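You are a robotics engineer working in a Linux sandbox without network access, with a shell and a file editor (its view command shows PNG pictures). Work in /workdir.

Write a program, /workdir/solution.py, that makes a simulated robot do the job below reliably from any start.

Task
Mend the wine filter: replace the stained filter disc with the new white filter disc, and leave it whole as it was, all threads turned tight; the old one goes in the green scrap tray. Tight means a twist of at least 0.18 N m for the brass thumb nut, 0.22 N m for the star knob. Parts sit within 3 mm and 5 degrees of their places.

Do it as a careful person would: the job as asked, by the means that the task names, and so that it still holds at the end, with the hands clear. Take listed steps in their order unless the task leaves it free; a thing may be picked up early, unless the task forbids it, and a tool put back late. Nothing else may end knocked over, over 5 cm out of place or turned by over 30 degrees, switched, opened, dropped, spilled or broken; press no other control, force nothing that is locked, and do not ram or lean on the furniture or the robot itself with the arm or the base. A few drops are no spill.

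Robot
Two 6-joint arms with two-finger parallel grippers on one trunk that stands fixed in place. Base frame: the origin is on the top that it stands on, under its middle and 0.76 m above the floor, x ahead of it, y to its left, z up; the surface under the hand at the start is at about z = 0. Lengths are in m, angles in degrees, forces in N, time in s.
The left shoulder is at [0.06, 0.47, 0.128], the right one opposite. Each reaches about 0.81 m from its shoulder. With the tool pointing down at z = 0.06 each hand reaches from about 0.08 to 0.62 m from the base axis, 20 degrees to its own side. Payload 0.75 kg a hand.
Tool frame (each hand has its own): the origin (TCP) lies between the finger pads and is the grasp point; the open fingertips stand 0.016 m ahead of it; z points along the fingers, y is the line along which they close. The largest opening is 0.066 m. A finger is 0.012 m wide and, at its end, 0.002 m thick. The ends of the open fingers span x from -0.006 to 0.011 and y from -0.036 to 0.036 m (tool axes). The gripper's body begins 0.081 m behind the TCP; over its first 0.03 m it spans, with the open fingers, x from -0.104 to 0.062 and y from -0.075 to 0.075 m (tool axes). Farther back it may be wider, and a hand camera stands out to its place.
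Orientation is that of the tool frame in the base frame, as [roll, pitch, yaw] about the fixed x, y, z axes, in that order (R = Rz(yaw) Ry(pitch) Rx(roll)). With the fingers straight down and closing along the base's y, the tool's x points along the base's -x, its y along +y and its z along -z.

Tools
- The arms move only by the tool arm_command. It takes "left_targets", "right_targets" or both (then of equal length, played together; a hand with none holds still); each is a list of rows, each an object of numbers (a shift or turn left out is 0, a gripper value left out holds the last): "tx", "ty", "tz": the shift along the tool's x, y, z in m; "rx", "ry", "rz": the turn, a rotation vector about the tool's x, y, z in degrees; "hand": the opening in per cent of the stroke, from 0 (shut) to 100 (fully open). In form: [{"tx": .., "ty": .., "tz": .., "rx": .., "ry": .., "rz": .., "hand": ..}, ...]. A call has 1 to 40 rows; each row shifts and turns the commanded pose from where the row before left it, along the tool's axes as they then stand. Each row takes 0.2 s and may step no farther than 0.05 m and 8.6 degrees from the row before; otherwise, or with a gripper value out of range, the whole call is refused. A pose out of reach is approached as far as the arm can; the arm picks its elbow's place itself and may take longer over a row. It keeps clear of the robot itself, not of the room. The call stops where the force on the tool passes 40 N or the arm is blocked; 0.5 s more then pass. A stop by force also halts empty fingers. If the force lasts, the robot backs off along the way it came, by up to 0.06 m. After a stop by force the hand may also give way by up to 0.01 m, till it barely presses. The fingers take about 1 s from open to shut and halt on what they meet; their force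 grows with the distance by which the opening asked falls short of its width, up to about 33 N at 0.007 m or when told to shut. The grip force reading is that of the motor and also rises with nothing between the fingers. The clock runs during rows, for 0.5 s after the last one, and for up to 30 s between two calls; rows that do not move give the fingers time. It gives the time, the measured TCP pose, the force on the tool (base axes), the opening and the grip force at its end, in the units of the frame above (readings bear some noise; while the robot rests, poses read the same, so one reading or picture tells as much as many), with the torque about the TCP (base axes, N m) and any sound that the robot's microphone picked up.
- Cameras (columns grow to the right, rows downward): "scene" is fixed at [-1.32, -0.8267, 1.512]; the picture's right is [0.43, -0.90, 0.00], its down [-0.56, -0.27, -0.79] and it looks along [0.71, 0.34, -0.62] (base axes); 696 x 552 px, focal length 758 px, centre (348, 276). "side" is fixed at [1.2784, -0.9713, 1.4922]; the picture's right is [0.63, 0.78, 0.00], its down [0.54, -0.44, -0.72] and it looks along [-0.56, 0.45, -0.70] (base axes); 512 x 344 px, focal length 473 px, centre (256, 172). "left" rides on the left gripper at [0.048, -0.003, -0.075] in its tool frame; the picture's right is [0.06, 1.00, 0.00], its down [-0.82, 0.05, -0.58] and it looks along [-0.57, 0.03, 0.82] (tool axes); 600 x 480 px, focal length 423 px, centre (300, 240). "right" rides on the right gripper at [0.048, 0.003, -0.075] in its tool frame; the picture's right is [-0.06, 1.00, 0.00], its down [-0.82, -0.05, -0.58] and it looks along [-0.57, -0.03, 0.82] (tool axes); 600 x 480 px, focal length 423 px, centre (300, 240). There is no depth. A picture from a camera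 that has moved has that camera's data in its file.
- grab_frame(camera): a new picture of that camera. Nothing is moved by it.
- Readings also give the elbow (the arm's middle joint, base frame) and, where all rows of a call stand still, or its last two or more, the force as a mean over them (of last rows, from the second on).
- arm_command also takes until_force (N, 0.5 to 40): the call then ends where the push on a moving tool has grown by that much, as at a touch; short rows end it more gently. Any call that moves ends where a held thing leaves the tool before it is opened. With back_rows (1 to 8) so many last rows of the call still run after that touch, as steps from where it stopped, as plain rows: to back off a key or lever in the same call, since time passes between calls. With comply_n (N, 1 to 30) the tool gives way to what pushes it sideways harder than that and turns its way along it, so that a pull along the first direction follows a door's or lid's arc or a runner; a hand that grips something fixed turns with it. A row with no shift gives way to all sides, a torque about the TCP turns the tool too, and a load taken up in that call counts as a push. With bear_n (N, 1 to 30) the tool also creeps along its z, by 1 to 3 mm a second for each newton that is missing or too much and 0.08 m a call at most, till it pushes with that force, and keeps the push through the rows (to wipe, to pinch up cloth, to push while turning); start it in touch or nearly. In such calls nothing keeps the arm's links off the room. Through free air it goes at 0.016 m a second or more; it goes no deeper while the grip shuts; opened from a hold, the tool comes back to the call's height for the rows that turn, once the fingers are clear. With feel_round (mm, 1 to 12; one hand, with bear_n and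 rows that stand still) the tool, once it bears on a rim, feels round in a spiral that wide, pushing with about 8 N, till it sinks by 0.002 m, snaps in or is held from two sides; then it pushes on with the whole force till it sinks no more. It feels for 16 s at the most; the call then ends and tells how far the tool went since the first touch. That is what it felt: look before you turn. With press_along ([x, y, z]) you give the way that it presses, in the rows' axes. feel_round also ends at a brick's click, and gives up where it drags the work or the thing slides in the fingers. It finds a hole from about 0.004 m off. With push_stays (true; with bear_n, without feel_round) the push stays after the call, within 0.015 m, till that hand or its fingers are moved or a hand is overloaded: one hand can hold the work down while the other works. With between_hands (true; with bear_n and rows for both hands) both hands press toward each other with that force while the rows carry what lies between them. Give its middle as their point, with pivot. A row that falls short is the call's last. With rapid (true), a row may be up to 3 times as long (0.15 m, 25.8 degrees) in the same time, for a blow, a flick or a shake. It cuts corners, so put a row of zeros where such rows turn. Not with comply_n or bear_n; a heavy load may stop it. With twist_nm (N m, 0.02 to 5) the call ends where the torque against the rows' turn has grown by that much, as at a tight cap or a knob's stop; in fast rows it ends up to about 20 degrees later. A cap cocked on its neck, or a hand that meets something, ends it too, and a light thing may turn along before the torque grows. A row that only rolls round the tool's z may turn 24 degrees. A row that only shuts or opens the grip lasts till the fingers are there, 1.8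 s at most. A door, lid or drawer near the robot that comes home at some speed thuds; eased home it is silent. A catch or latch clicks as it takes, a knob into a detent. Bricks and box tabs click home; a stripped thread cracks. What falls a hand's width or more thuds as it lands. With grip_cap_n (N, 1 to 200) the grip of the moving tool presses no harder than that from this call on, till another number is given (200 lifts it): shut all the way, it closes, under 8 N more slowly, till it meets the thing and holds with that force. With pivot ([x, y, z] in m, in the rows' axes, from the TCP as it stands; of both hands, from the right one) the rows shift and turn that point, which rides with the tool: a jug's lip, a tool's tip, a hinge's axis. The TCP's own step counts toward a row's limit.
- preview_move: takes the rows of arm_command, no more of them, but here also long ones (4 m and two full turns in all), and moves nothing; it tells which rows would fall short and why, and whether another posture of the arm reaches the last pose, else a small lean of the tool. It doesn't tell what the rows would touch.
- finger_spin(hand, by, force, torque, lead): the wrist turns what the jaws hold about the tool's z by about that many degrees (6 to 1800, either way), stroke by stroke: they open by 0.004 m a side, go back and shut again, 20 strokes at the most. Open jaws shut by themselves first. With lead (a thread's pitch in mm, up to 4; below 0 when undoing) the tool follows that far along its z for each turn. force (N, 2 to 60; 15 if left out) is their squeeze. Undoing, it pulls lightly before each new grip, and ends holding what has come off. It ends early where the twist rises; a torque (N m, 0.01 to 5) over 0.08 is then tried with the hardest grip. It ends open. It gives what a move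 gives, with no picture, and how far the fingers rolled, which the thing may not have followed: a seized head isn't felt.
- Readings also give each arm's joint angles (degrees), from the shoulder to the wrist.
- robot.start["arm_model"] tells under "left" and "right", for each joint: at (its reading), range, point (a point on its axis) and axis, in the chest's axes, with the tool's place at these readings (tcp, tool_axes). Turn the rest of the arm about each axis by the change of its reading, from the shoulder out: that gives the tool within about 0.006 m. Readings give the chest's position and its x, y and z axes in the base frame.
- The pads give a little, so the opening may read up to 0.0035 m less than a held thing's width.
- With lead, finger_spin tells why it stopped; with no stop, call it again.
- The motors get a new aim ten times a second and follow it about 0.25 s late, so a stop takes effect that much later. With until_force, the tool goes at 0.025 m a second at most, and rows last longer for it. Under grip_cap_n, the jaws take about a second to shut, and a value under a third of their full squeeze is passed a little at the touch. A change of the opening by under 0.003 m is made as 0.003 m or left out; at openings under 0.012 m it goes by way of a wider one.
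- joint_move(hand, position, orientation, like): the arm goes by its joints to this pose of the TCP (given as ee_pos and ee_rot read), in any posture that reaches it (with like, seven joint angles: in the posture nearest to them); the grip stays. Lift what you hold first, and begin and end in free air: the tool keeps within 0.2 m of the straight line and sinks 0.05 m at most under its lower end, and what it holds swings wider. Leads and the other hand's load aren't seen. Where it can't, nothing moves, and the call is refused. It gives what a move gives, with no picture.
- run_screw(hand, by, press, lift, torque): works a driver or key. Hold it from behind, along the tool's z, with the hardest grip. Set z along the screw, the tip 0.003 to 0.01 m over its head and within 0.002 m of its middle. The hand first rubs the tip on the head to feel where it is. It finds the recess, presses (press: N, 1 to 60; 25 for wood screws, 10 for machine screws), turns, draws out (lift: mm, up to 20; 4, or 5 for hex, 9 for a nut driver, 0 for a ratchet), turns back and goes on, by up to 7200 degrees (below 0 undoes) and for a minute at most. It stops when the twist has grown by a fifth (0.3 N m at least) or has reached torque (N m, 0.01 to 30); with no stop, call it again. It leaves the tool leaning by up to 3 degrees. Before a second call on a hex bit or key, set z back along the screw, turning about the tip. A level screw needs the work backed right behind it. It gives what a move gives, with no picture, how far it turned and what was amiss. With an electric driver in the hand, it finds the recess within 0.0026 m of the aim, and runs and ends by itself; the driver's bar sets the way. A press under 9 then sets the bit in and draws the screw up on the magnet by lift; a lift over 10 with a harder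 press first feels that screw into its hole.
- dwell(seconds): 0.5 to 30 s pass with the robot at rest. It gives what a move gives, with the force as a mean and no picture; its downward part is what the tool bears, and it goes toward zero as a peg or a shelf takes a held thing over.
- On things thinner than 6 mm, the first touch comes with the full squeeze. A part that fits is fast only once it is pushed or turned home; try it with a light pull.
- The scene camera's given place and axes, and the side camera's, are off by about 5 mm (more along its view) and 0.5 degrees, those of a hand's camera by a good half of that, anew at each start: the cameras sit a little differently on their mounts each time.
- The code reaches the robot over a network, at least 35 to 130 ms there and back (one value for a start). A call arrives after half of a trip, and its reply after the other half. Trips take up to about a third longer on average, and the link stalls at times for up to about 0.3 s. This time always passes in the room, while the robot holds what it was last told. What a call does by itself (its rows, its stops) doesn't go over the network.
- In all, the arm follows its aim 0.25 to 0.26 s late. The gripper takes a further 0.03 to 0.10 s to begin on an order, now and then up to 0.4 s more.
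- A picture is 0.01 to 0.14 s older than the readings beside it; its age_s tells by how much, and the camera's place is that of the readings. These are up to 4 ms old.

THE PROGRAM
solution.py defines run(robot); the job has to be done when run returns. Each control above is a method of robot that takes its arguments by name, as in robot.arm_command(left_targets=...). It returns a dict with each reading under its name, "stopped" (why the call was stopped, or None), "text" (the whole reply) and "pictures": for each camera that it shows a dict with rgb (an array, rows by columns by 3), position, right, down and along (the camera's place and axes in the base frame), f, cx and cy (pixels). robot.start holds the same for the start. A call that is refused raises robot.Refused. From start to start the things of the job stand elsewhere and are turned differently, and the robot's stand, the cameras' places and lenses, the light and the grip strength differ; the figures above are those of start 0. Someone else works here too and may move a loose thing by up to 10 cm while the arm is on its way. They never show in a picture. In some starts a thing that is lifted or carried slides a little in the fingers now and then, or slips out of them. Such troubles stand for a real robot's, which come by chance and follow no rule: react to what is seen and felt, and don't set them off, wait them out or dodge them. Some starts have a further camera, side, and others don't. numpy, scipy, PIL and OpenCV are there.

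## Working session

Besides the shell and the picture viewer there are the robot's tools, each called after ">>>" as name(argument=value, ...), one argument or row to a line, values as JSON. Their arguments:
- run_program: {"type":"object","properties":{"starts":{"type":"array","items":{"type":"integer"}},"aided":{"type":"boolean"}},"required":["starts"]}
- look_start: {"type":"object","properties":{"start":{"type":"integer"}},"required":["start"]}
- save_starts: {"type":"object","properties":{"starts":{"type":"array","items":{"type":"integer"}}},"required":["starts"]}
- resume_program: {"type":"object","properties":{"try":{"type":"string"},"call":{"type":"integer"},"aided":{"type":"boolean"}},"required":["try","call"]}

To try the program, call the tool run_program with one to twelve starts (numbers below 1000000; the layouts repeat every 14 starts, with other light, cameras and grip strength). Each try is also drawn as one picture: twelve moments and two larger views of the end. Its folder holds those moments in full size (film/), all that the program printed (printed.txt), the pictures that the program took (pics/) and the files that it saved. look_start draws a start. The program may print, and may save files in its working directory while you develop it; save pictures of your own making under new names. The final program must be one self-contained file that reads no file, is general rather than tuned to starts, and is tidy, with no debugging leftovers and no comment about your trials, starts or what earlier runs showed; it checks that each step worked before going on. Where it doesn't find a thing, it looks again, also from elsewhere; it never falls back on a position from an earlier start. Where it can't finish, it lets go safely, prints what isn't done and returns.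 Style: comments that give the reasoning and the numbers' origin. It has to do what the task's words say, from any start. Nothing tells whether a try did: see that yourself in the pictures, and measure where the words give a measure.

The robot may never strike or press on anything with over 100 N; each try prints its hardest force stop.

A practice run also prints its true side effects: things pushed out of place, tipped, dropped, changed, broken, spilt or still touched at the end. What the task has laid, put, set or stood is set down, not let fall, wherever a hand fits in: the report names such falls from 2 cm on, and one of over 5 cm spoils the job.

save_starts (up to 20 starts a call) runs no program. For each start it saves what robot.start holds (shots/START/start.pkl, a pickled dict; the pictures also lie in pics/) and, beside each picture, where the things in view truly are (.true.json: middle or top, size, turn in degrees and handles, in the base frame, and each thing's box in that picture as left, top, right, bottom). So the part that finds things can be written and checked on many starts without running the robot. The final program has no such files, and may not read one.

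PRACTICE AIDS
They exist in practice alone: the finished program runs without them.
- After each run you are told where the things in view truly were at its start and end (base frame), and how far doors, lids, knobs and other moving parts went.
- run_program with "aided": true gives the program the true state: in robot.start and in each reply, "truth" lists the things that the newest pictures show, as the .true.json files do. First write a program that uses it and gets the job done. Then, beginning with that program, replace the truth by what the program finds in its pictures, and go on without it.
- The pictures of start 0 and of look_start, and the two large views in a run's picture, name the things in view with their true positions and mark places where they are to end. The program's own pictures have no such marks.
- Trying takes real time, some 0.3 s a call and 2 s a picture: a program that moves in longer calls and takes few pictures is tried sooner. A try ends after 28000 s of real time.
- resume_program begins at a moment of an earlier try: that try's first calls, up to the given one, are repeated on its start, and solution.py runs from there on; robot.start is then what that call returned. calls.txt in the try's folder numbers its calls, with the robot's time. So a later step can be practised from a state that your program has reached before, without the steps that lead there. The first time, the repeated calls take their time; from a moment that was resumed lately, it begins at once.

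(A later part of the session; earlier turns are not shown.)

```bash
cd /workdir && sed -n 1,250p src/a_vision.py
```

```text
"""Mend the wine filter: replace its stained disc with the new one.

The filter is a stack on a threaded rod: base, lower disc, stained disc, thumb nut, clear dome, star knob. The left arm
takes off knob, dome and nut and sets them down. The right arm, on the tray's side, scraps the stained disc. The left
arm then puts on the new disc, the nut, the dome and the knob.

The bores leave about a millimetre of play, while the arms' readings are off by millimetres and degrees. Therefore:
- each arm first calibrates itself with its hand camera on a disc;
- a part is found by fitting its round edges in that camera's picture, last of all right before it is gripped;
- each small move is aimed anew from the readings, with the lead that the joints' friction needs.
The force readings are mostly friction, so a touch is told from the hand not getting on. A part that has slipped or
been moved is looked for however it lies, stood on its spot again, and the step is repeated.

Lengths are in m, angles in rad, twists in N m. A part's place is the middle of its top.
"""
from collections import namedtuple
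from functools import partial
from itertools import chain, islice, product

import cv2
import numpy as np
from scipy.optimize import least_squares
from scipy.spatial.transform import Rotation
from hook import Proxy, say, saw, mm  #D

UP = np.array([0.0, 0.0, 1.0])
LEVEL = np.array([1.0, 1.0, 0.0])
RAD = np.pi / 180


# ---------------------------------------------------------------- Geometry

def turn(vector):
    """Rotation matrix of a rotation vector (radians)."""
    return cv2.Rodrigues(np.asarray(vector, float))[0]


def turn_of(matrix):
    """Rotation vector (radians) of a rotation matrix."""
    return Rotation.from_matrix(matrix).as_rotvec()


def angle_between(a, b):
    return np.arctan2(np.linalg.norm(np.cross(a, b)), a @ b)


def unit(vector):
    return vector / np.linalg.norm(vector, axis=-1, keepdims=True)


def toward(angle):
    return np.array([np.cos(angle), np.sin(angle), 0.0])


def apart(a, b):
    """Level distance between places."""
    return np.linalg.norm((a - b)[..., :2], axis=-1)


def at_height(place, z):
    return np.r_[place[:2], z]


def gaps(points, solids):
    """How far each point is from the nearest of some upright cylinders (x, y, radius, bottom, top); below 0 inside."""
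    solids, points = np.array(solids), points[..., None, :]
    beyond_ends = np.maximum(solids[:, 3] - points[..., 2], points[..., 2] - solids[:, 4])
    beyond_side = np.hypot(points[..., 0] - solids[:, 0], points[..., 1] - solids[:, 1]) - solids[:, 2]
    return np.maximum(beyond_side, beyond_ends).min(axis=-1)


# ---------------------------------------------------------------- Pictures

# Steps along a line of sight, close enough not to miss a disc's plate.
RAY = np.array([0.002, 0.005, 0.009, 0.015, 0.024, 0.036])[:, None, None]


def sample(image, pixels):
    """Bilinear values of an image at an (n, m, 2) array of pixel places."""
    return cv2.remap(image, pixels.astype(np.float32), None, cv2.INTER_LINEAR, borderMode=cv2.BORDER_REPLICATE)


def table_colour(rgb):
    """The grey of the table top: leaving out the dark fingers, the bluer half of the pixels (wood and fruit are warm)."""
    pixels = rgb[::4, ::4].reshape(-1, 3).astype(float) + 1
    pixels = pixels[pixels.mean(axis=1) > 80]
    cool = pixels[:, 2] / pixels[:, 0]
    return np.median(pixels[cool > np.median(cool)], axis=0)


class View:
    """A picture with the place and axes (right, down, along) of its camera; hidden marks the fingers' pixels."""

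    def __init__(self, picture, grey, axes, place, hidden=None):
        self.f, self.centre = picture["f"], np.array([picture["cx"] - 0.5, picture["cy"] - 0.5])
        self.axes, self.place = axes, place
        self.raw = picture["rgb"]  #D
        # Dividing by the table's grey cancels light and colour cast; the slight blur evens out the grain. Differences
        # of logarithms ignore shadows, and the 0.08 keeps the grain of dark pixels out of them.
        rgb = cv2.GaussianBlur(picture["rgb"].astype(np.float32), (0, 0), 0.7) / grey.astype(np.float32)
        red, green, blue = cv2.split(np.log(cv2.GaussianBlur(rgb, (0, 0), 0.8) + 0.08))
        self.channel = {
            "colour": rgb,
            "bright": np.minimum(rgb.max(axis=2) + 1.5 * np.ptp(rgb, axis=2), 1.1),  # low only on black: the knob
            "cream": (rgb[..., 0] + rgb[..., 1]) / 2 - 0.75 * rgb[..., 2],  # a white disc's face, not its grey rim or hub
            "red": red - green,  # the stained face
            "yellow": green - blue,  # brass
            "green": green - np.maximum(red, blue),  # the tray
        }
        # The dome's wall makes the table some 7 % more yellow. Neutral greys do too, but they also look redder.
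        yellow, red = (cv2.GaussianBlur(self.channel[name], (0, 0), 1.5) for name in ("yellow", "red"))
        self.channel["tinted"] = ((abs(yellow - 0.075) < 0.045) & (abs(red) < 0.028)).astype(np.float32)
        self.free = np.ones(rgb.shape[:2], np.float32)
        if hidden is not None:
            self.free[hidden] = 0
        self.free[:3] = self.free[-3:] = self.free[:, :3] = self.free[:, -3:] = 0
        self.things = []  # cylinders that may hide what is looked for

    def project(self, points):
        local = (points - self.place) @ self.axes
        return self.centre + self.f * local[..., :2] / np.maximum(local[..., 2:], 1e-3)

    def sees(self, points):
        """Which points none of the things hides."""
        return not self.things or gaps(points + RAY * unit(self.place - points), self.things).min(axis=0) > 0

    def off_ray(self, point, other):
        """How far point lies from the line of sight to other."""
        return np.linalg.norm(np.cross(point - self.place, unit(other - self.place)))

    def on_level(self, pixels, z):
        """Where the rays of these pixels meet the level z."""
        rays = np.c_[(pixels - self.centre) / self.f, np.ones(len(pixels))] @ self.axes.T
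        return self.place + rays * ((z - self.place[2]) / np.minimum(rays[:, 2:], -1e-3))

    def from_above(self, middle, reach, cell):
        """Pixel places of a level square grid about middle: rows along x, columns along y."""
        steps = np.arange(-round(reach / cell), round(reach / cell) + 1) * cell
        grid = np.stack(np.meshgrid(steps, steps, [0.0], indexing="ij"), axis=-1)[:, :, 0]
        return self.project(middle + grid), steps

    def edges(self, pixels, normals, channel, sign, width):
        """The strongest edge within width pixels along each normal: its offset, its step, and whether it's in sight."""
        along = np.arange(-width - 1.5, width + 1.6, 0.5)
        places = pixels[:, None] + along[None, :, None] * normals[:, None]
        profile = sample(self.channel[channel], places)
        step = profile[:, 4:] - profile[:, :-4]  # across 2 px, the width of a blurred edge
        if sign:
            step = sign * step
        else:
            step = np.sqrt((np.atleast_3d(step) ** 2).mean(axis=2))
        along = along[2:-2]
        free = sample(self.free, places)[:, 2:-2] > 0.99
        # Of like edges the nearer one wins; a parabola through the peak places it between the samples.
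        best = np.argmax((step * free * (1 - 0.4 * (along / width) ** 2))[:, 1:-1], axis=1) + 1
        rows = np.arange(len(best))
        before, peak, after = (step[rows, best + k] for k in (-1, 0, 1))
        offset = along[best] + 0.25 * np.clip((before - after) / np.minimum(before - 2 * peak + after, -1e-6), -2, 2)
        return offset, peak * free[rows, best], free[:, len(along) // 2]


# ---------------------------------------------------------------- The parts

class Ring:
    """An edge round an upright part's axis, at a height over its top (so mostly below 0).

    sign: +1 where the channel rises outward, -1 where it falls, 0 for either. half: +1 for the side toward the camera
    alone, -1 for the far side. step: the least change that counts, above the channel's grain. coarse: whether the edge
    is plain enough to search by. lobes: how far the knob's six lobes stand out.
    """

    def __init__(self, radius, height, channel, sign, half=0, step=0.04, coarse=True, lobes=0.0):
        self.radius, self.height, self.channel, self.sign = radius, height, channel, sign
        self.half, self.step, self.coarse = half, step, coarse
        angle = np.linspace(0, 2 * np.pi, int(np.clip(radius * 3000, 36, 96)), endpoint=False)
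        self.radial = np.c_[np.cos(angle), np.sin(angle), 0 * angle]
        self.points = (radius + lobes * np.cos(6 * angle))[:, None] * self.radial + UP * height
        self.outward = unit(np.cross(np.roll(self.points, -1, 0) - np.roll(self.points, 1, 0), UP))

    def shown(self, eye):
        return self.half * ((eye - self.points) * self.outward).sum(1) >= 0


class Rim(Ring):
    """A ring seen from any side: the part's own solids tell what shows of it. outline: only where it bounds the part."""

    def __init__(self, solids, *ring, outline=False, **options):
        super().__init__(*ring, **options)
        self.solids, self.ray = solids, np.r_[RAY, -RAY] if outline else RAY

    def shown(self, eye):
        points = self.radius * self.radial + UP * self.height
        return gaps(points + self.ray * unit(eye - points), self.solids).min(axis=0) > -0.0004


class Part:
    """A part of the filter. Its sizes are triangulated from close pictures of it; heights count from its top.

    solids: its shape, as cylinders. rings, rims: its edges when upright, and when it lies anyhow. width: the opening
    that is read while it is held. depth: how far the fingertips go down it, about 1 mm short of what lies below.
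    seat: its top's height over the table in the whole filter. grasp: the height to take it at when it lies askew.
    waist: the height about which it looks alike when turned over. phases: turns (degrees) from which to fit its lobes.
    pitch, thread: its thread's pitch and the length that it runs down. tight: the twist that the task asks for.
    """

    def __init__(self, name, solids, rings, rims, width, depth, seat, grasp, waist,
                 phases=(0,), pitch=0.0, thread=0.0, tight=0.0):
        self.name, self.solids, self.seat = name, solids, seat
        self.radius, self.height = max(solid[2] for solid in solids), -min(solid[3] for solid in solids)
        self.width, self.depth, self.grasp, self.waist = width, depth, grasp, waist
        self.rings, self.rims, self.phases = rings, rims, phases
        self.pitch, self.thread, self.tight = pitch, thread, tight
        around = np.array([toward(angle) for angle in np.arange(0, 360, 20) * RAD])
        self.hull = np.concatenate([radius * around + UP * end for _, _, radius, *ends in solids for end in ends])

    def span(self, axis):
        """The opening that is read while it is held with this axis in the tool frame: across, or else by its ends."""
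        return self.width if abs(axis[1]) < 0.7 else self.height - 0.002


def disc(name, channel, seat):
    """A plate 100 mm across, with a narrow grey rim, on a hub 30 mm across."""
    solids = [(0, 0, 0.015, -0.028, 0), (0, 0, 0.05, -0.0248, -0.0162)]
    rings = [Ring(0.0472, -0.0166, channel, -1, -1), Ring(0.0475, -0.0157, channel, -1, 1),
             Ring(0.0151, 0, channel, 1, -1), Ring(0.015, -0.0133, channel, 1, 1),
             Ring(0.05, -0.0157, "colour", 0, -1, coarse=False), Ring(0.015, 0, "colour", 0, 1, coarse=False)]
    step = 0.15 if channel == "red" else 0.04
    rims = [Rim(solids, 0.0474, -0.0162, channel, -1, step=step), Rim(solids, 0.0474, -0.0246, channel, -1, step=step),
            Rim(solids, 0.015, -0.0133, channel, 1, step=step), Rim(solids, 0.015, -0.0276, channel, 1, step=step),
            Rim(solids, 0.015, 0, "colour", 0)]
    return Part(name, solids, rings, rims, width=0.0286, depth=0.0123, seat=seat, grasp=-0.006, waist=-0.0204)


def nut():
    """A knurled brass cylinder with an M12 thread."""
    solids = [(0, 0, 0.0154, -0.015, 0)]
    rings = [Ring(0.0154, 0, "yellow", -1, -1, step=0.1), Ring(0.0153, 0, "colour", 0, 1),
             Ring(0.0154, -0.0148, "yellow", -1, 1, step=0.1, coarse=False)]
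    rims = [rim for end in (0, -0.015) for rim in (Rim(solids, 0.0154, end, "yellow", -1, step=0.1, outline=True),
                                                   Rim(solids, 0.0062, end, "colour", 0, coarse=False))]
    return Part("thumb nut", solids, rings, rims, width=0.0286, depth=0.0132, seat=0.105, grasp=-0.0075, waist=-0.0075,
                pitch=0.00175, thread=0.0105, tight=0.18)


def dome():
    """The clear wall shows hardly any edges, so the dome is found, and held, by its neck; see also weigh()."""
    solids = [(0, 0, 0.018, -0.0125, 0), (0, 0, 0.045, -0.03, -0.0125), (0, 0, 0.063, -0.096, -0.03)]
    rings = [Ring(0.018, 0, "colour", 0, step=0.02), Ring(0.0067, 0, "colour", 0, step=0.02),
             Ring(0.018, -0.0125, "colour", 0, 1, step=0.02, coarse=False)]
    rims = [Rim(solids[:1], radius, end, "colour", 0, step=0.02) for radius in (0.018, 0.0067) for end in (0, -0.0125)]
```

```bash
cd /workdir && sed -n 250,451p src/a_vision.py
```

```text
    rims = [Rim(solids[:1], radius, end, "colour", 0, step=0.02) for radius in (0.018, 0.0067) for end in (0, -0.0125)]
    return Part("dome", solids, rings, rims, width=0.0351, depth=0.0117, seat=0.126, grasp=-0.006, waist=-0.00625)


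def knob():
    """A black six-lobed head on a shank with an M8 thread. Only its outline shows."""
    solids = [(0, 0, 0.02, -0.0135, -0.0038), (0, 0, 0.012, -0.027, 0)]
    rings = [Ring(0.0202, -0.0038, "bright", 1, -1, step=0.08, lobes=0.0018),
             Ring(0.0199, -0.0135, "bright", 1, 1, step=0.05, lobes=0.0019)]
    rims = [Rim(solids, radius, height, "bright", 1, step=0.08, lobes=lobes, outline=True)
            for radius, height, lobes in ((0.0202, -0.0038, 0.0018), (0.02, -0.0135, 0.0019), (0.012, -0.027, 0))]
    return Part("star knob", solids, rings, rims, width=0.039, depth=0.023, seat=0.153, grasp=-0.009, waist=-0.0087,
                phases=(0, 15, 30, 45), pitch=0.00125, thread=0.0075, tight=0.22)


LOWER, OLD, NEW = disc("lower disc", "cream", 0.062), disc("stained disc", "red", 0.090), disc("new disc", "cream", 0.090)
NUT, DOME, KNOB = nut(), dome(), knob()


# ---------------------------------------------------------------- Finding the parts

class Fit(namedtuple("Fit", "top axes share")):
    """A part's pose (the middle of its top, its axes) and the share of its edges that the pictures bear out."""

    @property
    def tilt(self):
        return angle_between(self.axes[:, 2], UP)

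    def at(self, height):
        return self.top + self.axes[:, 2] * height

    def hull(self, part):
        return self.top + part.hull @ self.axes.T

    def turned_over(self, part):
        return Fit(self.at(2 * part.waist), self.axes * [1, -1, -1], self.share)


def best_first(fits):
    return sorted(fits, key=lambda fit: -fit.share)


def search(view, rings, middle, reach, cell, count=4, blur=1.5):
    """The likeliest places of an upright part's top on the level of middle.

    Seen from above, each ring is a circle of known size, which is correlated with the picture's slopes. These are
    capped, so that a whole faint ring outweighs a piece of a stark edge.
    """
    total = 0
    for ring in (ring for ring in rings if ring.coarse):
        pad = int(ring.radius / cell) + 3
        pixels, steps = view.from_above(middle + UP * ring.height, (round(reach / cell) + pad) * cell, cell)
        plane = np.atleast_3d(cv2.GaussianBlur(sample(view.channel[ring.channel], pixels), (0, 0), blur))
        free = cv2.erode(sample(view.free, pixels), np.ones((5, 5)))
        slope = np.array(np.gradient(plane, axis=(0, 1))) * blur * 2.5
        size = np.sqrt((slope ** 2).sum(axis=0).mean(axis=2))
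        slope *= (free / np.maximum(size, 2 * ring.step))[..., None]
        angles = np.linspace(0, 2 * np.pi, 240, endpoint=False)
        out = np.c_[np.cos(angles), np.sin(angles)]
        if ring.half:
            out = out[ring.half * out @ (view.place - middle)[:2] > 0]
        if ring.sign:
            fields, weights = slope, ring.sign * out
        else:  # doubling the angle makes opposite slopes count alike
            fields = [slope[0] ** 2 - slope[1] ** 2, 2 * slope[0] * slope[1]]
            weights = np.c_[out[:, 0] ** 2 - out[:, 1] ** 2, 2 * out[:, 0] * out[:, 1]]
        for field, weight in zip(fields, weights.T):
            kernel = np.zeros((2 * pad + 1, 2 * pad + 1), np.float32)
            np.add.at(kernel, tuple(np.round(pad + out * ring.radius / cell).astype(int).T), weight / len(out))
            total = total + cv2.matchTemplate(field.mean(axis=2).astype(np.float32), kernel, cv2.TM_CCORR)
    # A whole ring scores about 1.
    peaks = np.argwhere((total == cv2.dilate(total, np.ones((11, 11)))) & (total > max(0.5 * total.max(), 0.1)))
    peaks = sorted(peaks, key=lambda peak: -total[tuple(peak)])[:count]
    return [middle + np.r_[steps[peak + pad], 0] for peak in peaks]


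def refine(views, rings, top, axes, give, lean, widths=(8, 5, 3, 2, 2)):
    """Fit the rings to the edges within ever fewer pixels (widths) of them; an edge within 1 px bears the fit out.
    The part may lie about give off in height and lean off its axis."""
    first_top, first_axes = top, axes
    prior = 1 / np.array([0.02, 0.02, give, lean, lean, 0.3]) ** 2
    for width in widths:
        found, expected, in_sight = [], 0, 0
        for view, ring in product(views, rings):
            shown = ring.shown((view.place - top) @ axes)
            if not shown.any() or width > 3 and not ring.coarse:
                continue
            points, outward = top + ring.points[shown] @ axes.T, ring.outward[shown] @ axes.T
            pixels = view.project(points)
            moves = np.stack([view.project(points + 1e-5 * way) - pixels for way in np.eye(3)], axis=2) / 1e-5
            tangents = np.einsum("npk,nk->np", moves, np.cross(axes[:, 2], outward))
            normals = unit(np.c_[tangents[:, 1], -tangents[:, 0]])
            normals *= np.sign(np.einsum("np,npk,nk->n", normals, moves, outward))[:, None]
            slopes = np.einsum("np,npk->nk", normals, moves)
            offset, step, free = view.edges(pixels, normals, ring.channel, ring.sign, width)
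            free &= view.sees(points)
            use = free & (step > ring.step)
            expected, in_sight = expected + len(points), in_sight + free.sum()
            found.append(np.c_[ring.points[shown], slopes, (slopes * points).sum(1) + offset][use])
        if sum(map(len, found)) < 12:  # twice the six unknowns
            return Fit(top, axes, 0.0)
        points, slopes, wanted = np.split(np.concatenate(found), (3, 6), axis=1)

        def misses():
            return (slopes * (top + points @ axes.T)).sum(1) - wanted[:, 0]

        # Gauss-Newton with Cauchy weights against stray edges; 0.25 as neighbouring edge points err alike.
        for _ in range(4):
            miss, jacobian = misses(), np.c_[slopes, np.cross(points @ axes.T, slopes)]
            weight = 0.25 / (1 + (miss / max(0.5, width / 4)) ** 2)
            drift = np.r_[0, 0, top[2] - first_top[2], np.cross(first_axes[:, 2], axes[:, 2])[:2], 0]
            x = -np.linalg.solve(jacobian.T @ (jacobian * weight[:, None]) + np.diag(prior),
                                 jacobian.T @ (weight * miss) + prior * drift)
            top, axes = top + x[:3], turn(x[3:]) @ axes
    # What the fingers hide doesn't count against a fit, unless it is over half of it.
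    return Fit(top, axes, (np.abs(misses()) < 1.0).sum() / max(in_sight, expected / 2))


def find(view, part, guess, reach, give=0.003, lean=0.002, least=0.5):
    """The upright part's fit within reach of guess, or None. The part itself bears out 0.7 to 1 of its edges; other
    things, under a half. For the nut both are a quarter less: its knurl frays its rim, and little else is yellow."""
    best = Fit(guess, np.eye(3), 0.0)
    for rise in (0, -1.7 * give, 1.7 * give):
        for top in search(view, part.rings, guess + UP * rise, reach, 0.001 if reach < 0.04 else 0.002):
            for phase in part.phases:
                fit = refine([view], part.rings, top, turn(UP * phase * RAD), give, lean,
                             (14, 10, 6, 3, 2, 2) if lean > 0.01 else (8, 5, 3, 2, 2))
                best = best_first([best, fit])[0]
        if best.share > 0.7:
            break
    say("  find", part.name, mm(best.top), "d", mm(best.top - guess), "share %.2f" % best.share, (best.axes[:2, 2] / RAD).round(1))  #D
    return best if best.share > least * (0.75 if part is NUT else 1) else None


def lying_ways():
    """Axes for a part that lies anyhow, some 30 degrees apart."""
    for tilt in np.arange(0, 181, 30) * RAD:
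        for heading in np.linspace(0, 2 * np.pi, max(1, round(12 * np.sin(tilt))), endpoint=False):
            yield turn(toward(heading) * tilt)


WALL = np.array([0.055 * toward(angle * RAD) - UP * depth for angle in range(0, 360, 15) for depth in (0.04, 0.065, 0.09)])


def weigh(views, part, fit):
    """The dome's neck looks alike from both ends, and much like a hub or the nut. So its fit counts only as far as the
    pixels just inside its wall are tinted: most of them are on the table, a third to a half on the filter."""
    if part is not DOME:
        return fit
    tints = []
    for view in views:
        pixels = view.project(fit.top + WALL @ fit.axes.T)[None]
        free = sample(view.free, pixels)
        tints.append((sample(view.channel["tinted"], pixels) * free).sum() / max(free.sum(), len(WALL) / 2))
    return fit._replace(share=fit.share * np.sqrt(min(np.mean(tints) / 0.7, 1)))


def find_lying(view, part, guess, reach, count):
    """Fits of the part, however it lies, with its waist near guess. Blurred rings pick out blobs of its size."""
    size, fits = part.rings[0].radius, []
    for top in search(view, part.rings, guess - UP * part.waist, reach, size / 8, count):
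        blob = top + UP * part.waist
        width = int(0.4 * size * view.f / np.linalg.norm(blob - view.place)) + 2
        rough = [refine([view], part.rims, blob - axes[:, 2] * part.waist, axes, 0.02, 0.4, (width, width // 2 + 2, 4))
                 for axes in lying_ways()]
        for fit in best_first(rough)[:4]:
            fits += [refine([view], part.rims, way.top, way.axes @ turn(UP * phase * RAD), 0.02, 0.4, (10, 6, 4, 3, 2))
                     for way in (fit, fit.turned_over(part)) for phase in part.phases[::2]]
    return best_first(weigh([view], part, fit) for fit in fits)


def agree(views, part, fit):
    """The fit that suits all the views; its share is the mean of what each view makes of it."""
    fit = refine(views, part.rims, fit.top, fit.axes, 0.03, 0.5, (14, 10, 6, 4, 3))
    shares = [refine([view], part.rims, fit.top, fit.axes, 0.001, 0.02, (3, 2)).share for view in views]
    return weigh(views, part, fit._replace(share=np.mean(shares)))


def find_heading(views, middle, radius, yellow, arms):
    """The direction of one of the evenly spaced arms by which a thing that is so yellow reaches out past radius."""
    angles, total = np.arange(360) * RAD, 0
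    circle = middle + radius * np.array([toward(angle) for angle in angles])
    for view in views:
        pixels = view.project(circle)[None]
        total += ((sample(view.channel["yellow"], pixels) > yellow) * sample(view.free, pixels))[0] @ np.exp(1j * arms * angles)
    say("  heading", arms, round(np.angle(total) / arms / RAD, 1), round(abs(total)))  #D
    return np.angle(total) / arms


def find_tray(view, z):
    """The middle of what shows of the green tray on a table at height z, or None; and whether that is all of it."""
    green = cv2.morphologyEx(((view.channel["green"] > 0.12) * view.free).astype(np.uint8), cv2.MORPH_CLOSE, np.ones((5, 5)))
    piece = None
    for outline in sorted(cv2.findContours(green, cv2.RETR_EXTERNAL, cv2.CHAIN_APPROX_NONE)[0], key=len)[::-1][:3]:
        # The tray is 0.15 m square and 0.028 high, with a floor 4 mm thick. Taken at half height it looks a little larger.
        middle, sides, _ = cv2.minAreaRect(view.on_level(outline[:, 0], z + 0.014)[:, :2].astype(np.float32))
        say("  tray", mm(np.array(middle)), mm(np.array(sides)))  #D
        if 0.14 < min(sides) and max(sides) < 0.21:
            return np.r_[middle, z + 0.004], True
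        if piece is None and 0.03 < min(sides) and max(sides) < 0.21:
            piece = np.r_[middle, z + 0.004]
    return piece, False
```

```bash
cd /workdir && cat src/b_arm.py
```

```text
# ---------------------------------------------------------------- An arm

class Failed(Exception):
    """A step can't be done."""


class Lost(Failed):
    """A part is out of sight or out of reach; trying again won't help."""


class Slipped(Failed):
    """The held part has left the fingers."""


def finger_edges(opening):
    """Points along three straight edges of each finger's outline in the tool frame, all running the same way round it.
    The tips are 0.016 ahead of the TCP; widths and slopes are triangulated from the hand camera at several openings."""
    along = np.linspace(0, 1, 20)[:, None]
    for side in (-1, 1):
        y = side * opening / 2
        yield np.array([0.0070, y, 0.016]) + along[::side] * [-0.007, 0, 0]
        yield np.array([-0.0014, y, 0.016]) + (0.003 + 0.037 * along[::side]) * [-0.355, side * 0.10, -1]
        yield np.array([0.0084, y + side * 0.0021, 0.016]) + (0.003 + 0.02 * along[::-side]) * [0.20, side * 0.435, -1]


def orthogonal(matrix):
    u, _, v = np.linalg.svd(matrix)
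    return u @ v


class Arm:
    """An arm's model, calibration and motion. Moves are planned in joint angles q, where its errors and friction lie.

    errors: the offsets of the six joints, a shift of the whole arm (3), a shift (3) and a tilt (2) of the camera.
    leads: how far a command has to lie off each joint's angle to move it forward (first row) or back (second row).
    """
    # From the arm model: wrist centre to TCP, and shoulder to wrist centre (6 mm short of full stretch).
    WRIST, REACH = 0.2, 0.6

    def __init__(self, robot, side):
        self.robot, self.side = robot, side
        start = robot.start
        model, chest, picture = start["arm_model"][side], np.array(start["chest position"]), start["pictures"][side]
        # Seven joints are listed, one of them a dummy. The last counts anticlockwise from above with the fingers down.
        self.live = [j for j, axis in enumerate(model["axis"]) if any(axis)]
        self.model_axes, self.model_tcp = orthogonal(np.array(model["tool_axes"]).T), np.array(model["tcp"]) + chest
        self.sense = np.r_[np.ones(5), -np.sign(model["axis"][self.live[5]] @ self.model_axes[:, 2])]
        self.joint_axes = unit(np.array(model["axis"])[self.live]) * self.sense[:, None]
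        self.joint_points = np.array(model["point"])[self.live] + chest
        self.q_model = np.array(model["at"])[self.live] * self.sense * RAD
        self.limits = np.array(model["range"])[self.live] * self.sense[:, None] * RAD
        self.shoulder = self.joint_points[1]
        self.inward = -np.sign(self.shoulder[1])
        self.errors = np.zeros(14)
        # First guesses, which follow() corrects: friction either way, and the centimetre of sag at shoulder and elbow.
        self.leads = np.array([[0.3, -0.3, 0.0, 0.2, 0.3, 0.3], [-0.3, -1.8, -1.1, -0.2, -0.3, -0.3]]) * RAD
        self.load, self.span = None, 0.0  # the held part, and the opening that goes with it
        self.read(start)
        self.q_told = self.q
        tcp, axes, _ = self.fk(self.q)
        self.camera_axes = orthogonal(axes.T @ np.array([picture["right"], picture["down"], picture["along"]]).T)
        self.camera_place = axes.T @ (picture["position"] - tcp)
        self.grey = table_colour(picture["rgb"])
        self.mark_fingers(picture)

    def fk(self, q):
        """TCP, tool axes and Jacobian of the arm model at joint angles q."""
        axes, shift, ways, points = np.eye(3), np.zeros(3), [], []
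        for way, point, angle in zip(self.joint_axes, self.joint_points, q - self.q_model):
            ways.append(axes @ way)
            points.append(axes @ point + shift)
            step = turn(way * angle)
            axes, shift = axes @ step, shift + axes @ (point - step @ point)
        tcp = axes @ self.model_tcp + shift
        return tcp, axes @ self.model_axes, np.r_[np.cross(ways, tcp - np.array(points)).T, np.array(ways).T]

    def ik(self, tcp, axes, q):
        for _ in range(40):
            now, now_axes, jacobian = self.fk(q)
            miss = np.r_[tcp - now, turn_of(axes @ now_axes.T)]
            if np.abs(miss).max() < 2e-5:
                return q
            step = np.linalg.solve(jacobian.T @ jacobian + 1e-6 * np.eye(6), jacobian.T @ miss)
            q = q + step * min(1, 0.3 / np.abs(step).max())
        return None

    def read(self, reply):
        """Take in a reply. The angles read to 0.1 degree, a millimetre at the hand; the TCP's place refines them."""
        q = np.array(reply[self.side + "_joint angles"])[self.live] * self.sense * RAD
        axes = Rotation.from_euler("xyz", reply[self.side + "_ee_rot"], degrees=True).as_matrix()
        fine = self.ik(np.array(reply[self.side + "_ee_pos"]), axes, q)
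        self.q = q if fine is None else fine
        self.opening = reply[self.side + "_grip_width"]
        self.twist = reply[self.side + "_ft_torque"][2]

    def pose(self, q=None, errors=None):
        """Where the TCP and the tool axes truly are."""
        q, errors = self.q if q is None else q, self.errors if errors is None else errors
        tcp, axes, _ = self.fk(q + errors[:6])
        return tcp + errors[6:9], axes

    @property
    def tcp(self):
        return self.pose()[0]

    @property
    def axes(self):
        return self.pose()[1]

    def joints_for(self, tcp, axes, near):
        """The angles nearest to near for a true pose, 3 degrees inside the joints' ranges to leave room for the leads."""
        q = self.ik(tcp - self.errors[6:9], axes, near + self.errors[:6])
        if q is not None:
            q = q - self.errors[:6]
            allowed = np.clip(q, self.limits.min(axis=1) + 3 * RAD, self.limits.max(axis=1) - 3 * RAD)
            if np.abs(q - allowed).max() < 8 * RAD:
                return allowed
        raise Failed("a pose is out of the %s arm's reach" % self.side)

    def bearing(self, place):
        return np.arctan2(*(place - self.shoulder)[1::-1])

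    def down(self, place, spin=0.0, lean=0.0):
        """Tool axes at place, fingers down. Spin 0 has the camera looking away from the shoulder; a lean tips the
        fingers toward the camera's side and leaves the line along which they close level."""
        return turn(UP * (self.bearing(place) + spin)) @ np.diag([-1.0, 1.0, -1.0]) @ turn([0, lean, 0])

    def reaches(self, tcp, spin, lean):
        """Whether the arm can lean so above tcp and go down to it, clear of the stretched wrist (where IK flips)."""
        q = self.q * [1, 1, 1, 0, 1, 1] + [self.bearing(tcp) - self.bearing(self.tcp), 0, 0, 0, 0, spin - self.spin(*self.pose())]
        above = at_height(tcp, max(tcp[2] + 0.05, 0.2))
        try:
            for place, share in ((above, 0), (above, 0.5), (above, 1), (tcp + UP * 0.03, 1), (tcp, 1)):
                axes = self.down(tcp, spin, lean * share)
                q = self.joints_for(self.in_reach(place, axes), axes, q)
                if q[4] < 20 * RAD or abs(q[3]) > 100 * RAD:
                    return False
        except Failed:
            return False
        return np.linalg.norm(self.pose(q)[0] - tcp) < 0.001 and abs(q[5]) < 168 * RAD

    def spin(self, place, axes):
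        """The spin, as down() counts it, of these tool axes at place."""
        closing = turn(-UP * self.bearing(place)) @ axes[:, 1]
        return np.arctan2(-closing[0], closing[1])

    def in_reach(self, tcp, axes):
        """tcp, drawn toward the shoulder as far as the arm's length asks."""
        wrist = tcp - self.errors[6:9] - self.WRIST * axes[:, 2] - self.shoulder
        beyond = np.hypot(*wrist[:2]) - np.sqrt(self.REACH ** 2 - wrist[2] ** 2)
        return tcp - unit(wrist * LEVEL) * max(beyond, 0)

    # The camera and the calibration

    def mount(self, errors):
        """The camera's place and axes in the tool frame."""
        return self.camera_place + errors[9:12], turn([errors[12], errors[13], 0]) @ self.camera_axes

    def camera(self, q=None, errors=None):
        tcp, axes = self.pose(q, errors)
        place, own_axes = self.mount(self.errors if errors is None else errors)
        return tcp + axes @ place, axes @ own_axes

    def mark_fingers(self, picture):
        """Find where the camera sits on the hand from the outline of the open fingers."""
        # The fingers are black; all that is lighter than 120 of 255 counts as the same background.
        view = self.own_view = View(picture, np.full(3, 120.0), None, None)
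        light = view.channel["light"] = np.minimum(view.channel["colour"].max(axis=2), 1)
        edges = np.array(list(finger_edges(self.opening)))
        points = edges.reshape(-1, 3)

        def outward():
            return unit(np.gradient(self.own_pixels(edges, self.errors), axis=1)).reshape(-1, 2)[:, ::-1] * [-1, 1]

        # One edge alone could be mistaken for any dark line near it. So all are matched together, at every shift of up to
        # 15 mm. A step of 1.5 mm is 7 px at the fingertips, which a contrast taken 6 px either side doesn't miss.
        shifts = np.array(list(product(np.linspace(-0.015, 0.015, 21), repeat=3)))
        pixels, across = self.own_pixels(points - shifts[:, None], self.errors), 6 * outward()
        self.errors[9:12] += shifts[np.argmax((sample(light, pixels + across) - sample(light, pixels - across)).sum(axis=1))]
        for width in (10, 6, 4, 2):
            pixels, normals = self.own_pixels(points, self.errors), outward()
            offset, step, _ = view.edges(pixels, normals, "light", 1, width)
            self.finger_marks = [column[step > 0.1] for column in (points, pixels + offset[:, None] * normals, normals)]
            self.errors[9:12] = least_squares(lambda x: self.finger_misses(np.r_[np.zeros(9), x, 0, 0]), self.errors[9:12],
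                                              loss="cauchy", f_scale=max(0.5, width / 5), x_scale=1e-3).x
        say("marks", self.side, (np.abs(self.finger_misses(self.errors)) < 1.5).sum(), mm(self.errors[9:12]))  #D

    def own_pixels(self, points, errors):
        self.own_view.place, self.own_view.axes = self.mount(errors)
        return self.own_view.project(points)

    def finger_misses(self, errors):
        points, pixels, normals = self.finger_marks
        return ((self.own_pixels(points, errors) - pixels) * normals).sum(1)

    def look(self):
        picture = self.robot.grab_frame(camera=self.side)["pictures"][self.side]
        saw(self)  #D
        return self.view_of(picture)

    def view_of(self, picture):
        """The picture from where the camera truly is, with the fingers (finger_edges, drawn on to their roots) masked."""
        fingers = np.zeros(picture["rgb"].shape[:2], np.uint8)
        outline = np.array([[-0.0014, 0, 0.016], [0.0084, 0, 0.016], [0.0084, 0.0021, 0.016], [0.0204, 0.0282, -0.044],
                            [0.0204, 0.03, -0.058], [-0.027, 0.03, -0.058], [-0.027, 0.0072, -0.056]])
        for side in (-1, 1):
            pixels = self.own_pixels((outline + [0, self.opening / 2, 0]) * [1, side, 1], self.errors)
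            cv2.fillPoly(fingers, [np.round(pixels).astype(np.int32)], 1)
        place, axes = self.camera()
        return View(picture, self.grey, axes, place, cv2.dilate(fingers, np.ones((9, 9))) > 0)

    def calibrate(self, sightings):
        """Fit the errors to sightings (joint angles, top and axis in the camera's axes) of one level disc.
        Gives the disc's top and the worst miss."""
        # How large the errors may be, by the robot's data: 2 to 6 degrees at the hand, millimetres at the camera.
        spread = np.r_[np.array([3, 2, 2, 5, 3, 5]) * RAD, [0.01] * 3, [0.004] * 3, [0.3 * RAD] * 2]

        def misses(x):
            errors, top, out = x[:14], x[14:], []
            for q, seen, axis in sightings:
                place, axes = self.camera(q, errors)
                off = seen - (top - place) @ axes
                # Half a pixel is 0.4 mm and 0.25 degrees at the disc, and more along the line of sight. The last
                # term pins the frame, which the sightings leave free, to where the hand is read to be.
                out += [(off - 0.6 * (off @ unit(seen)) * unit(seen)) / 0.0004, (axes @ axis)[:2] / (0.25 * RAD),
                        (self.pose(q, errors)[0] - self.fk(q)[0]) / (0.008 * len(sightings) ** 0.5)]
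            return np.concatenate(out + [errors / spread, self.finger_misses(errors) / 3])

        place, axes = self.camera(sightings[-1][0])
        scale = np.r_[spread, [0.01] * 3]
        rough = least_squares(misses, np.r_[self.errors, place + axes @ sightings[-1][1]], x_scale=scale, max_nfev=8)
        fit = least_squares(misses, rough.x, loss="soft_l1", x_scale=scale, max_nfev=6)
        self.errors = fit.x[:14]
        return fit.x[14:], 0.0004 * np.abs(fit.fun[:8 * len(sightings)].reshape(-1, 8)[:, :3]).max()

    # Moving

    def rows_between(self, q, next_q):
        """The row from q to next_q, halved till it is within a row's limits (0.05 m, 8.6 degrees, 24 of roll alone)."""
        (tcp, axes, _), (next_tcp, next_axes, _) = self.fk(q), self.fk(next_q)
        shift, turning = axes.T @ (next_tcp - tcp), turn_of(axes.T @ next_axes) / RAD
        if np.linalg.norm(shift) > 0.048 or np.linalg.norm(turning) > (8.4 if np.any(q[:5] != next_q[:5]) else 23):
            return self.rows_between(q, (q + next_q) / 2) + self.rows_between((q + next_q) / 2, next_q)
        return [dict(zip(("tx", "ty", "tz", "rx", "ry", "rz"), map(float, np.r_[shift, turning])))]

    def send(self, told, hand=None, still=1, **options):
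        """Command these joint angles row by row. False if the robot stopped the call or couldn't follow it."""
        rows, done = [], True
        for q in told:
            rows += self.rows_between(self.q_told, q)
            self.q_told = q
        rows += [{} for _ in range(still)]
        if hand is not None:
            rows[0]["hand"] = hand
        for k in range(0, len(rows), 40):
            reply = self.robot.arm_command(**{self.side + "_targets": rows[k:k + 40]}, **options)
            self.read(reply)
            if reply["stopped"] or "out of reach" in reply["text"]:
                self.q_told, done = self.q, False
                break
        # The pads give by 3.5 mm at most; 8 mm under the part's span they hold nothing.
        if self.load and ("left the tool" in reply["text"] or self.opening < self.span - 0.008):
            part, self.load = self.load, None
            raise Slipped("the %s slipped from the fingers" % part.name)
        return done

    def wake(self):
        """A move by joints to where the arm is: from here on the commanded angles are known."""
        self.q_told = self.q + self.leads.mean(axis=0)
        tcp, axes, _ = self.fk(self.q_told)
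        like = np.zeros(7)
        like[self.live] = self.q * self.sense / RAD
        self.read(self.robot.joint_move(hand=self.side, position=tcp.tolist(), like=like.tolist(),
                                        orientation=Rotation.from_matrix(axes).as_euler("xyz", degrees=True).tolist()))

    def follow(self, path, gain=0.6):
        """Run through wanted joint angles, each told with the lead that friction and weight need. A share (gain) of
        what a joint then falls short goes into its lead; a joint that isn't to move keeps its command."""
        last, lead, way, told = self.q, self.q_told - self.q, np.zeros(6, int), []
        for q in path:
            moves = np.abs(q - last) > 0.02 * RAD
            way = np.where(moves, np.sign(q - last), way).astype(int)
            lead = np.where(moves, np.where(way > 0, *self.leads), lead)
            last = np.where(moves, q, last)
            told.append(last + lead)
        if not self.send(told):
            return False
        short = np.clip(last - self.q, -RAD, RAD) * gain
        self.leads += [short * (way > 0), short * (way < 0)]
        # Friction is never nil: the forward lead stays above the backward one.
        overlap = np.maximum(self.leads[1] - self.leads[0] + 0.15 * RAD, 0)
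        self.leads += [overlap * (way < 0), -overlap * (way > 0)]
        return True

    def move(self, places, axes, step=0.03):
        """Straight moves through free air to one place or by way of several, kept within the arm's reach. The hand
        turns during the longest leg; a large spin is made first, as rows that only roll go three times as fast."""
        places = np.atleast_2d(places)
        change = self.spin(places[-1], axes) - self.spin(*self.pose())
        if abs(change) > 45 * RAD:
            self.roll(np.clip(self.q[5] + change, -165 * RAD, 165 * RAD) - self.q[5])
        start, first = self.pose()
        legs = np.diff(np.r_[[start], places], axis=0)
        turning = np.argmax(apart(legs, 0))
        path = [self.q]
        for leg, place in enumerate(places):
            swing = (self.bearing(places[-1]) - self.bearing(start)) * (leg == turning)
            rest = turn_of(first.T @ turn(-UP * swing) @ axes) * (leg == turning)
            count = int(max(np.linalg.norm(legs[leg]) / step, (abs(swing) + np.linalg.norm(rest)) / (6 * RAD))) + 1
            for k in range(1, count + 1):
                way = turn(UP * swing * k / count) @ first @ turn(rest * k / count)
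                path.append(self.joints_for(self.in_reach(place - legs[leg] * (1 - k / count), way), way, path[-1]))
            first = way
            path.append(path[-1])
        if not self.follow(path[1:-1]):
            self.relax()
            raise Failed("the %s hand met something" % self.side)
        say(self.side[0], "move", mm(places[-1]), "miss", mm(self.tcp - places[-1]), (turn_of(self.axes @ axes.T) / RAD).round(1))  #D

    def nudge(self, tcp, axes):
        """One small step. The wrist joints stay put for slight errors of angle, and the big joints make up for it."""
        now, now_axes = self.pose()
        jacobian = self.fk(self.q + self.errors[:6])[2]
        step = np.linalg.solve(jacobian, np.r_[tcp - now, turn_of(axes @ now_axes.T)])
        step[3:] *= np.abs(step[3:]) > np.array([0.4, 0.2, 1.0]) * RAD
        step[:3] += np.linalg.solve(jacobian[:3, :3], tcp - now - jacobian[:3] @ step)
        count = int(np.abs(step).max() / (4 * RAD)) + 1
        done = self.follow([self.q + step * (k + 1) / count for k in range(count)])
        say("    nudge", mm(tcp), mm(self.tcp - tcp), (turn_of(self.axes @ axes.T) / RAD).round(1))  #D
        return done

    def slide(self, tcp, axes, step=0.004, give=0.011, play=0.0):
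        """Straight up or down to tcp in short steps, each aimed anew. False where something is in the way: the hand
        has fallen short by give in all, which at the arm's 0.7 N/mm is a push of some newtons. Within play of the
        line the hand isn't steered, so that the rod can guide a part."""
        way, short, free = np.sign(tcp[2] - self.tcp[2]), 0, None
        while way * (tcp[2] - self.tcp[2]) > 0.001:
            now = self.tcp
            if short == 0:
                free = self.leads.copy()
            asked = min(step, way * (tcp[2] - now[2]))
            done = self.nudge(at_height(tcp + np.clip(now - tcp, -play, play), now[2] + way * asked), axes)
            gained = way * (self.tcp[2] - now[2])
            short = 0 if gained > min(0.6 * asked, 0.003) else short + asked - gained
            if short > give or not done:
                self.leads = free  # what they have grown by was the obstacle, not friction
                say("  blocked at", mm(self.tcp))  #D
                return False
        return True

    def settle(self, tcp, axes):
        """Home in on a grip pose. The filter's base is light and loose: a grip that is 2 mm off its axis rocks it."""
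        near = np.array([0.0006, 0.0009, 0.0015])
        for attempt in range(10):
            if np.all(np.abs((self.tcp - tcp) @ self.axes) < near * max(1, attempt / 5)):
                return True
            self.nudge(tcp, axes)
        say("  UNSETTLED", mm(self.tcp - tcp))  #D
        return False

    def press(self, depth):
        """Aim so much lower, to keep a held part down on its thread."""
        self.follow([self.joints_for(self.tcp - UP * depth, self.axes, self.q)], gain=0)

    def relax(self):
        """Stop pushing: the middle of the leads just carries the arm's weight."""
        self.send([self.q + self.leads.mean(axis=0)])

    def roll(self, angle, rate=20, **options):
        """Turn the last joint alone, by rate degrees a row, so that the tool's axis stays where it is."""
        count = int(abs(angle) / (rate * RAD)) + 1
        done = self.send([self.q_told + np.r_[np.zeros(5), angle * (k + 1) / count] for k in range(count)], **options)
        say("  roll", round(angle / RAD), "q6 %.1f lead %.2f" % (self.q[5] / RAD, (self.q_told - self.q)[5] / RAD), mm(self.tcp), "T", self.twist, self.opening)  #D
        return done

    def shut_on(self, part, span):
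        """Shut the fingers; whether the opening is then the part's span."""
        self.send([], hand=0)
        say("  grip", self.opening, mm(self.tcp))  #D
        self.load, self.span = part if -0.004 < self.opening - span < 0.006 else None, span
        return self.load is part

    def let_go(self):
        self.relax()
        self.load = None
        self.send([], hand=100)
```

```bash
cd /workdir; ls
```

```text
__pycache__
build.py
cs.py
dbgsol.py
dg.sh
dq.sh
ed.py
ex_carry.py
ex_chaos.py
ex_drop.py
ex_lock.py
ex_nut.py
ex_rec.py
hook.py
insp42.txt
insp42a.txt
insp50.txt
insp50a.txt
knob.cnt
lock.cnt
mock.py
mont.py
off.py
off2.py
old
pics
pv.py
rec.cnt
rest.cnt
runs
scen.txt
shots
solution.py
src
start0
t_cmp.py
t_cover.py
t_d.py
t_dome.py
t_dome2.py
t_dome3.py
t_dome_nut.py
t_drops.py
t_head.py
t_insp.py
t_k2.py
t_knob.py
t_ly.py
t_ly2.py
t_marks.py
t_noz.py
t_nut.py
t_nut2.py
t_occ.py
t_occ2.py
t_one.py
t_plan.py
t_reg.py
t_tight.py
t_tint.py
t_v.py
t_z.py
v
vz.py
```

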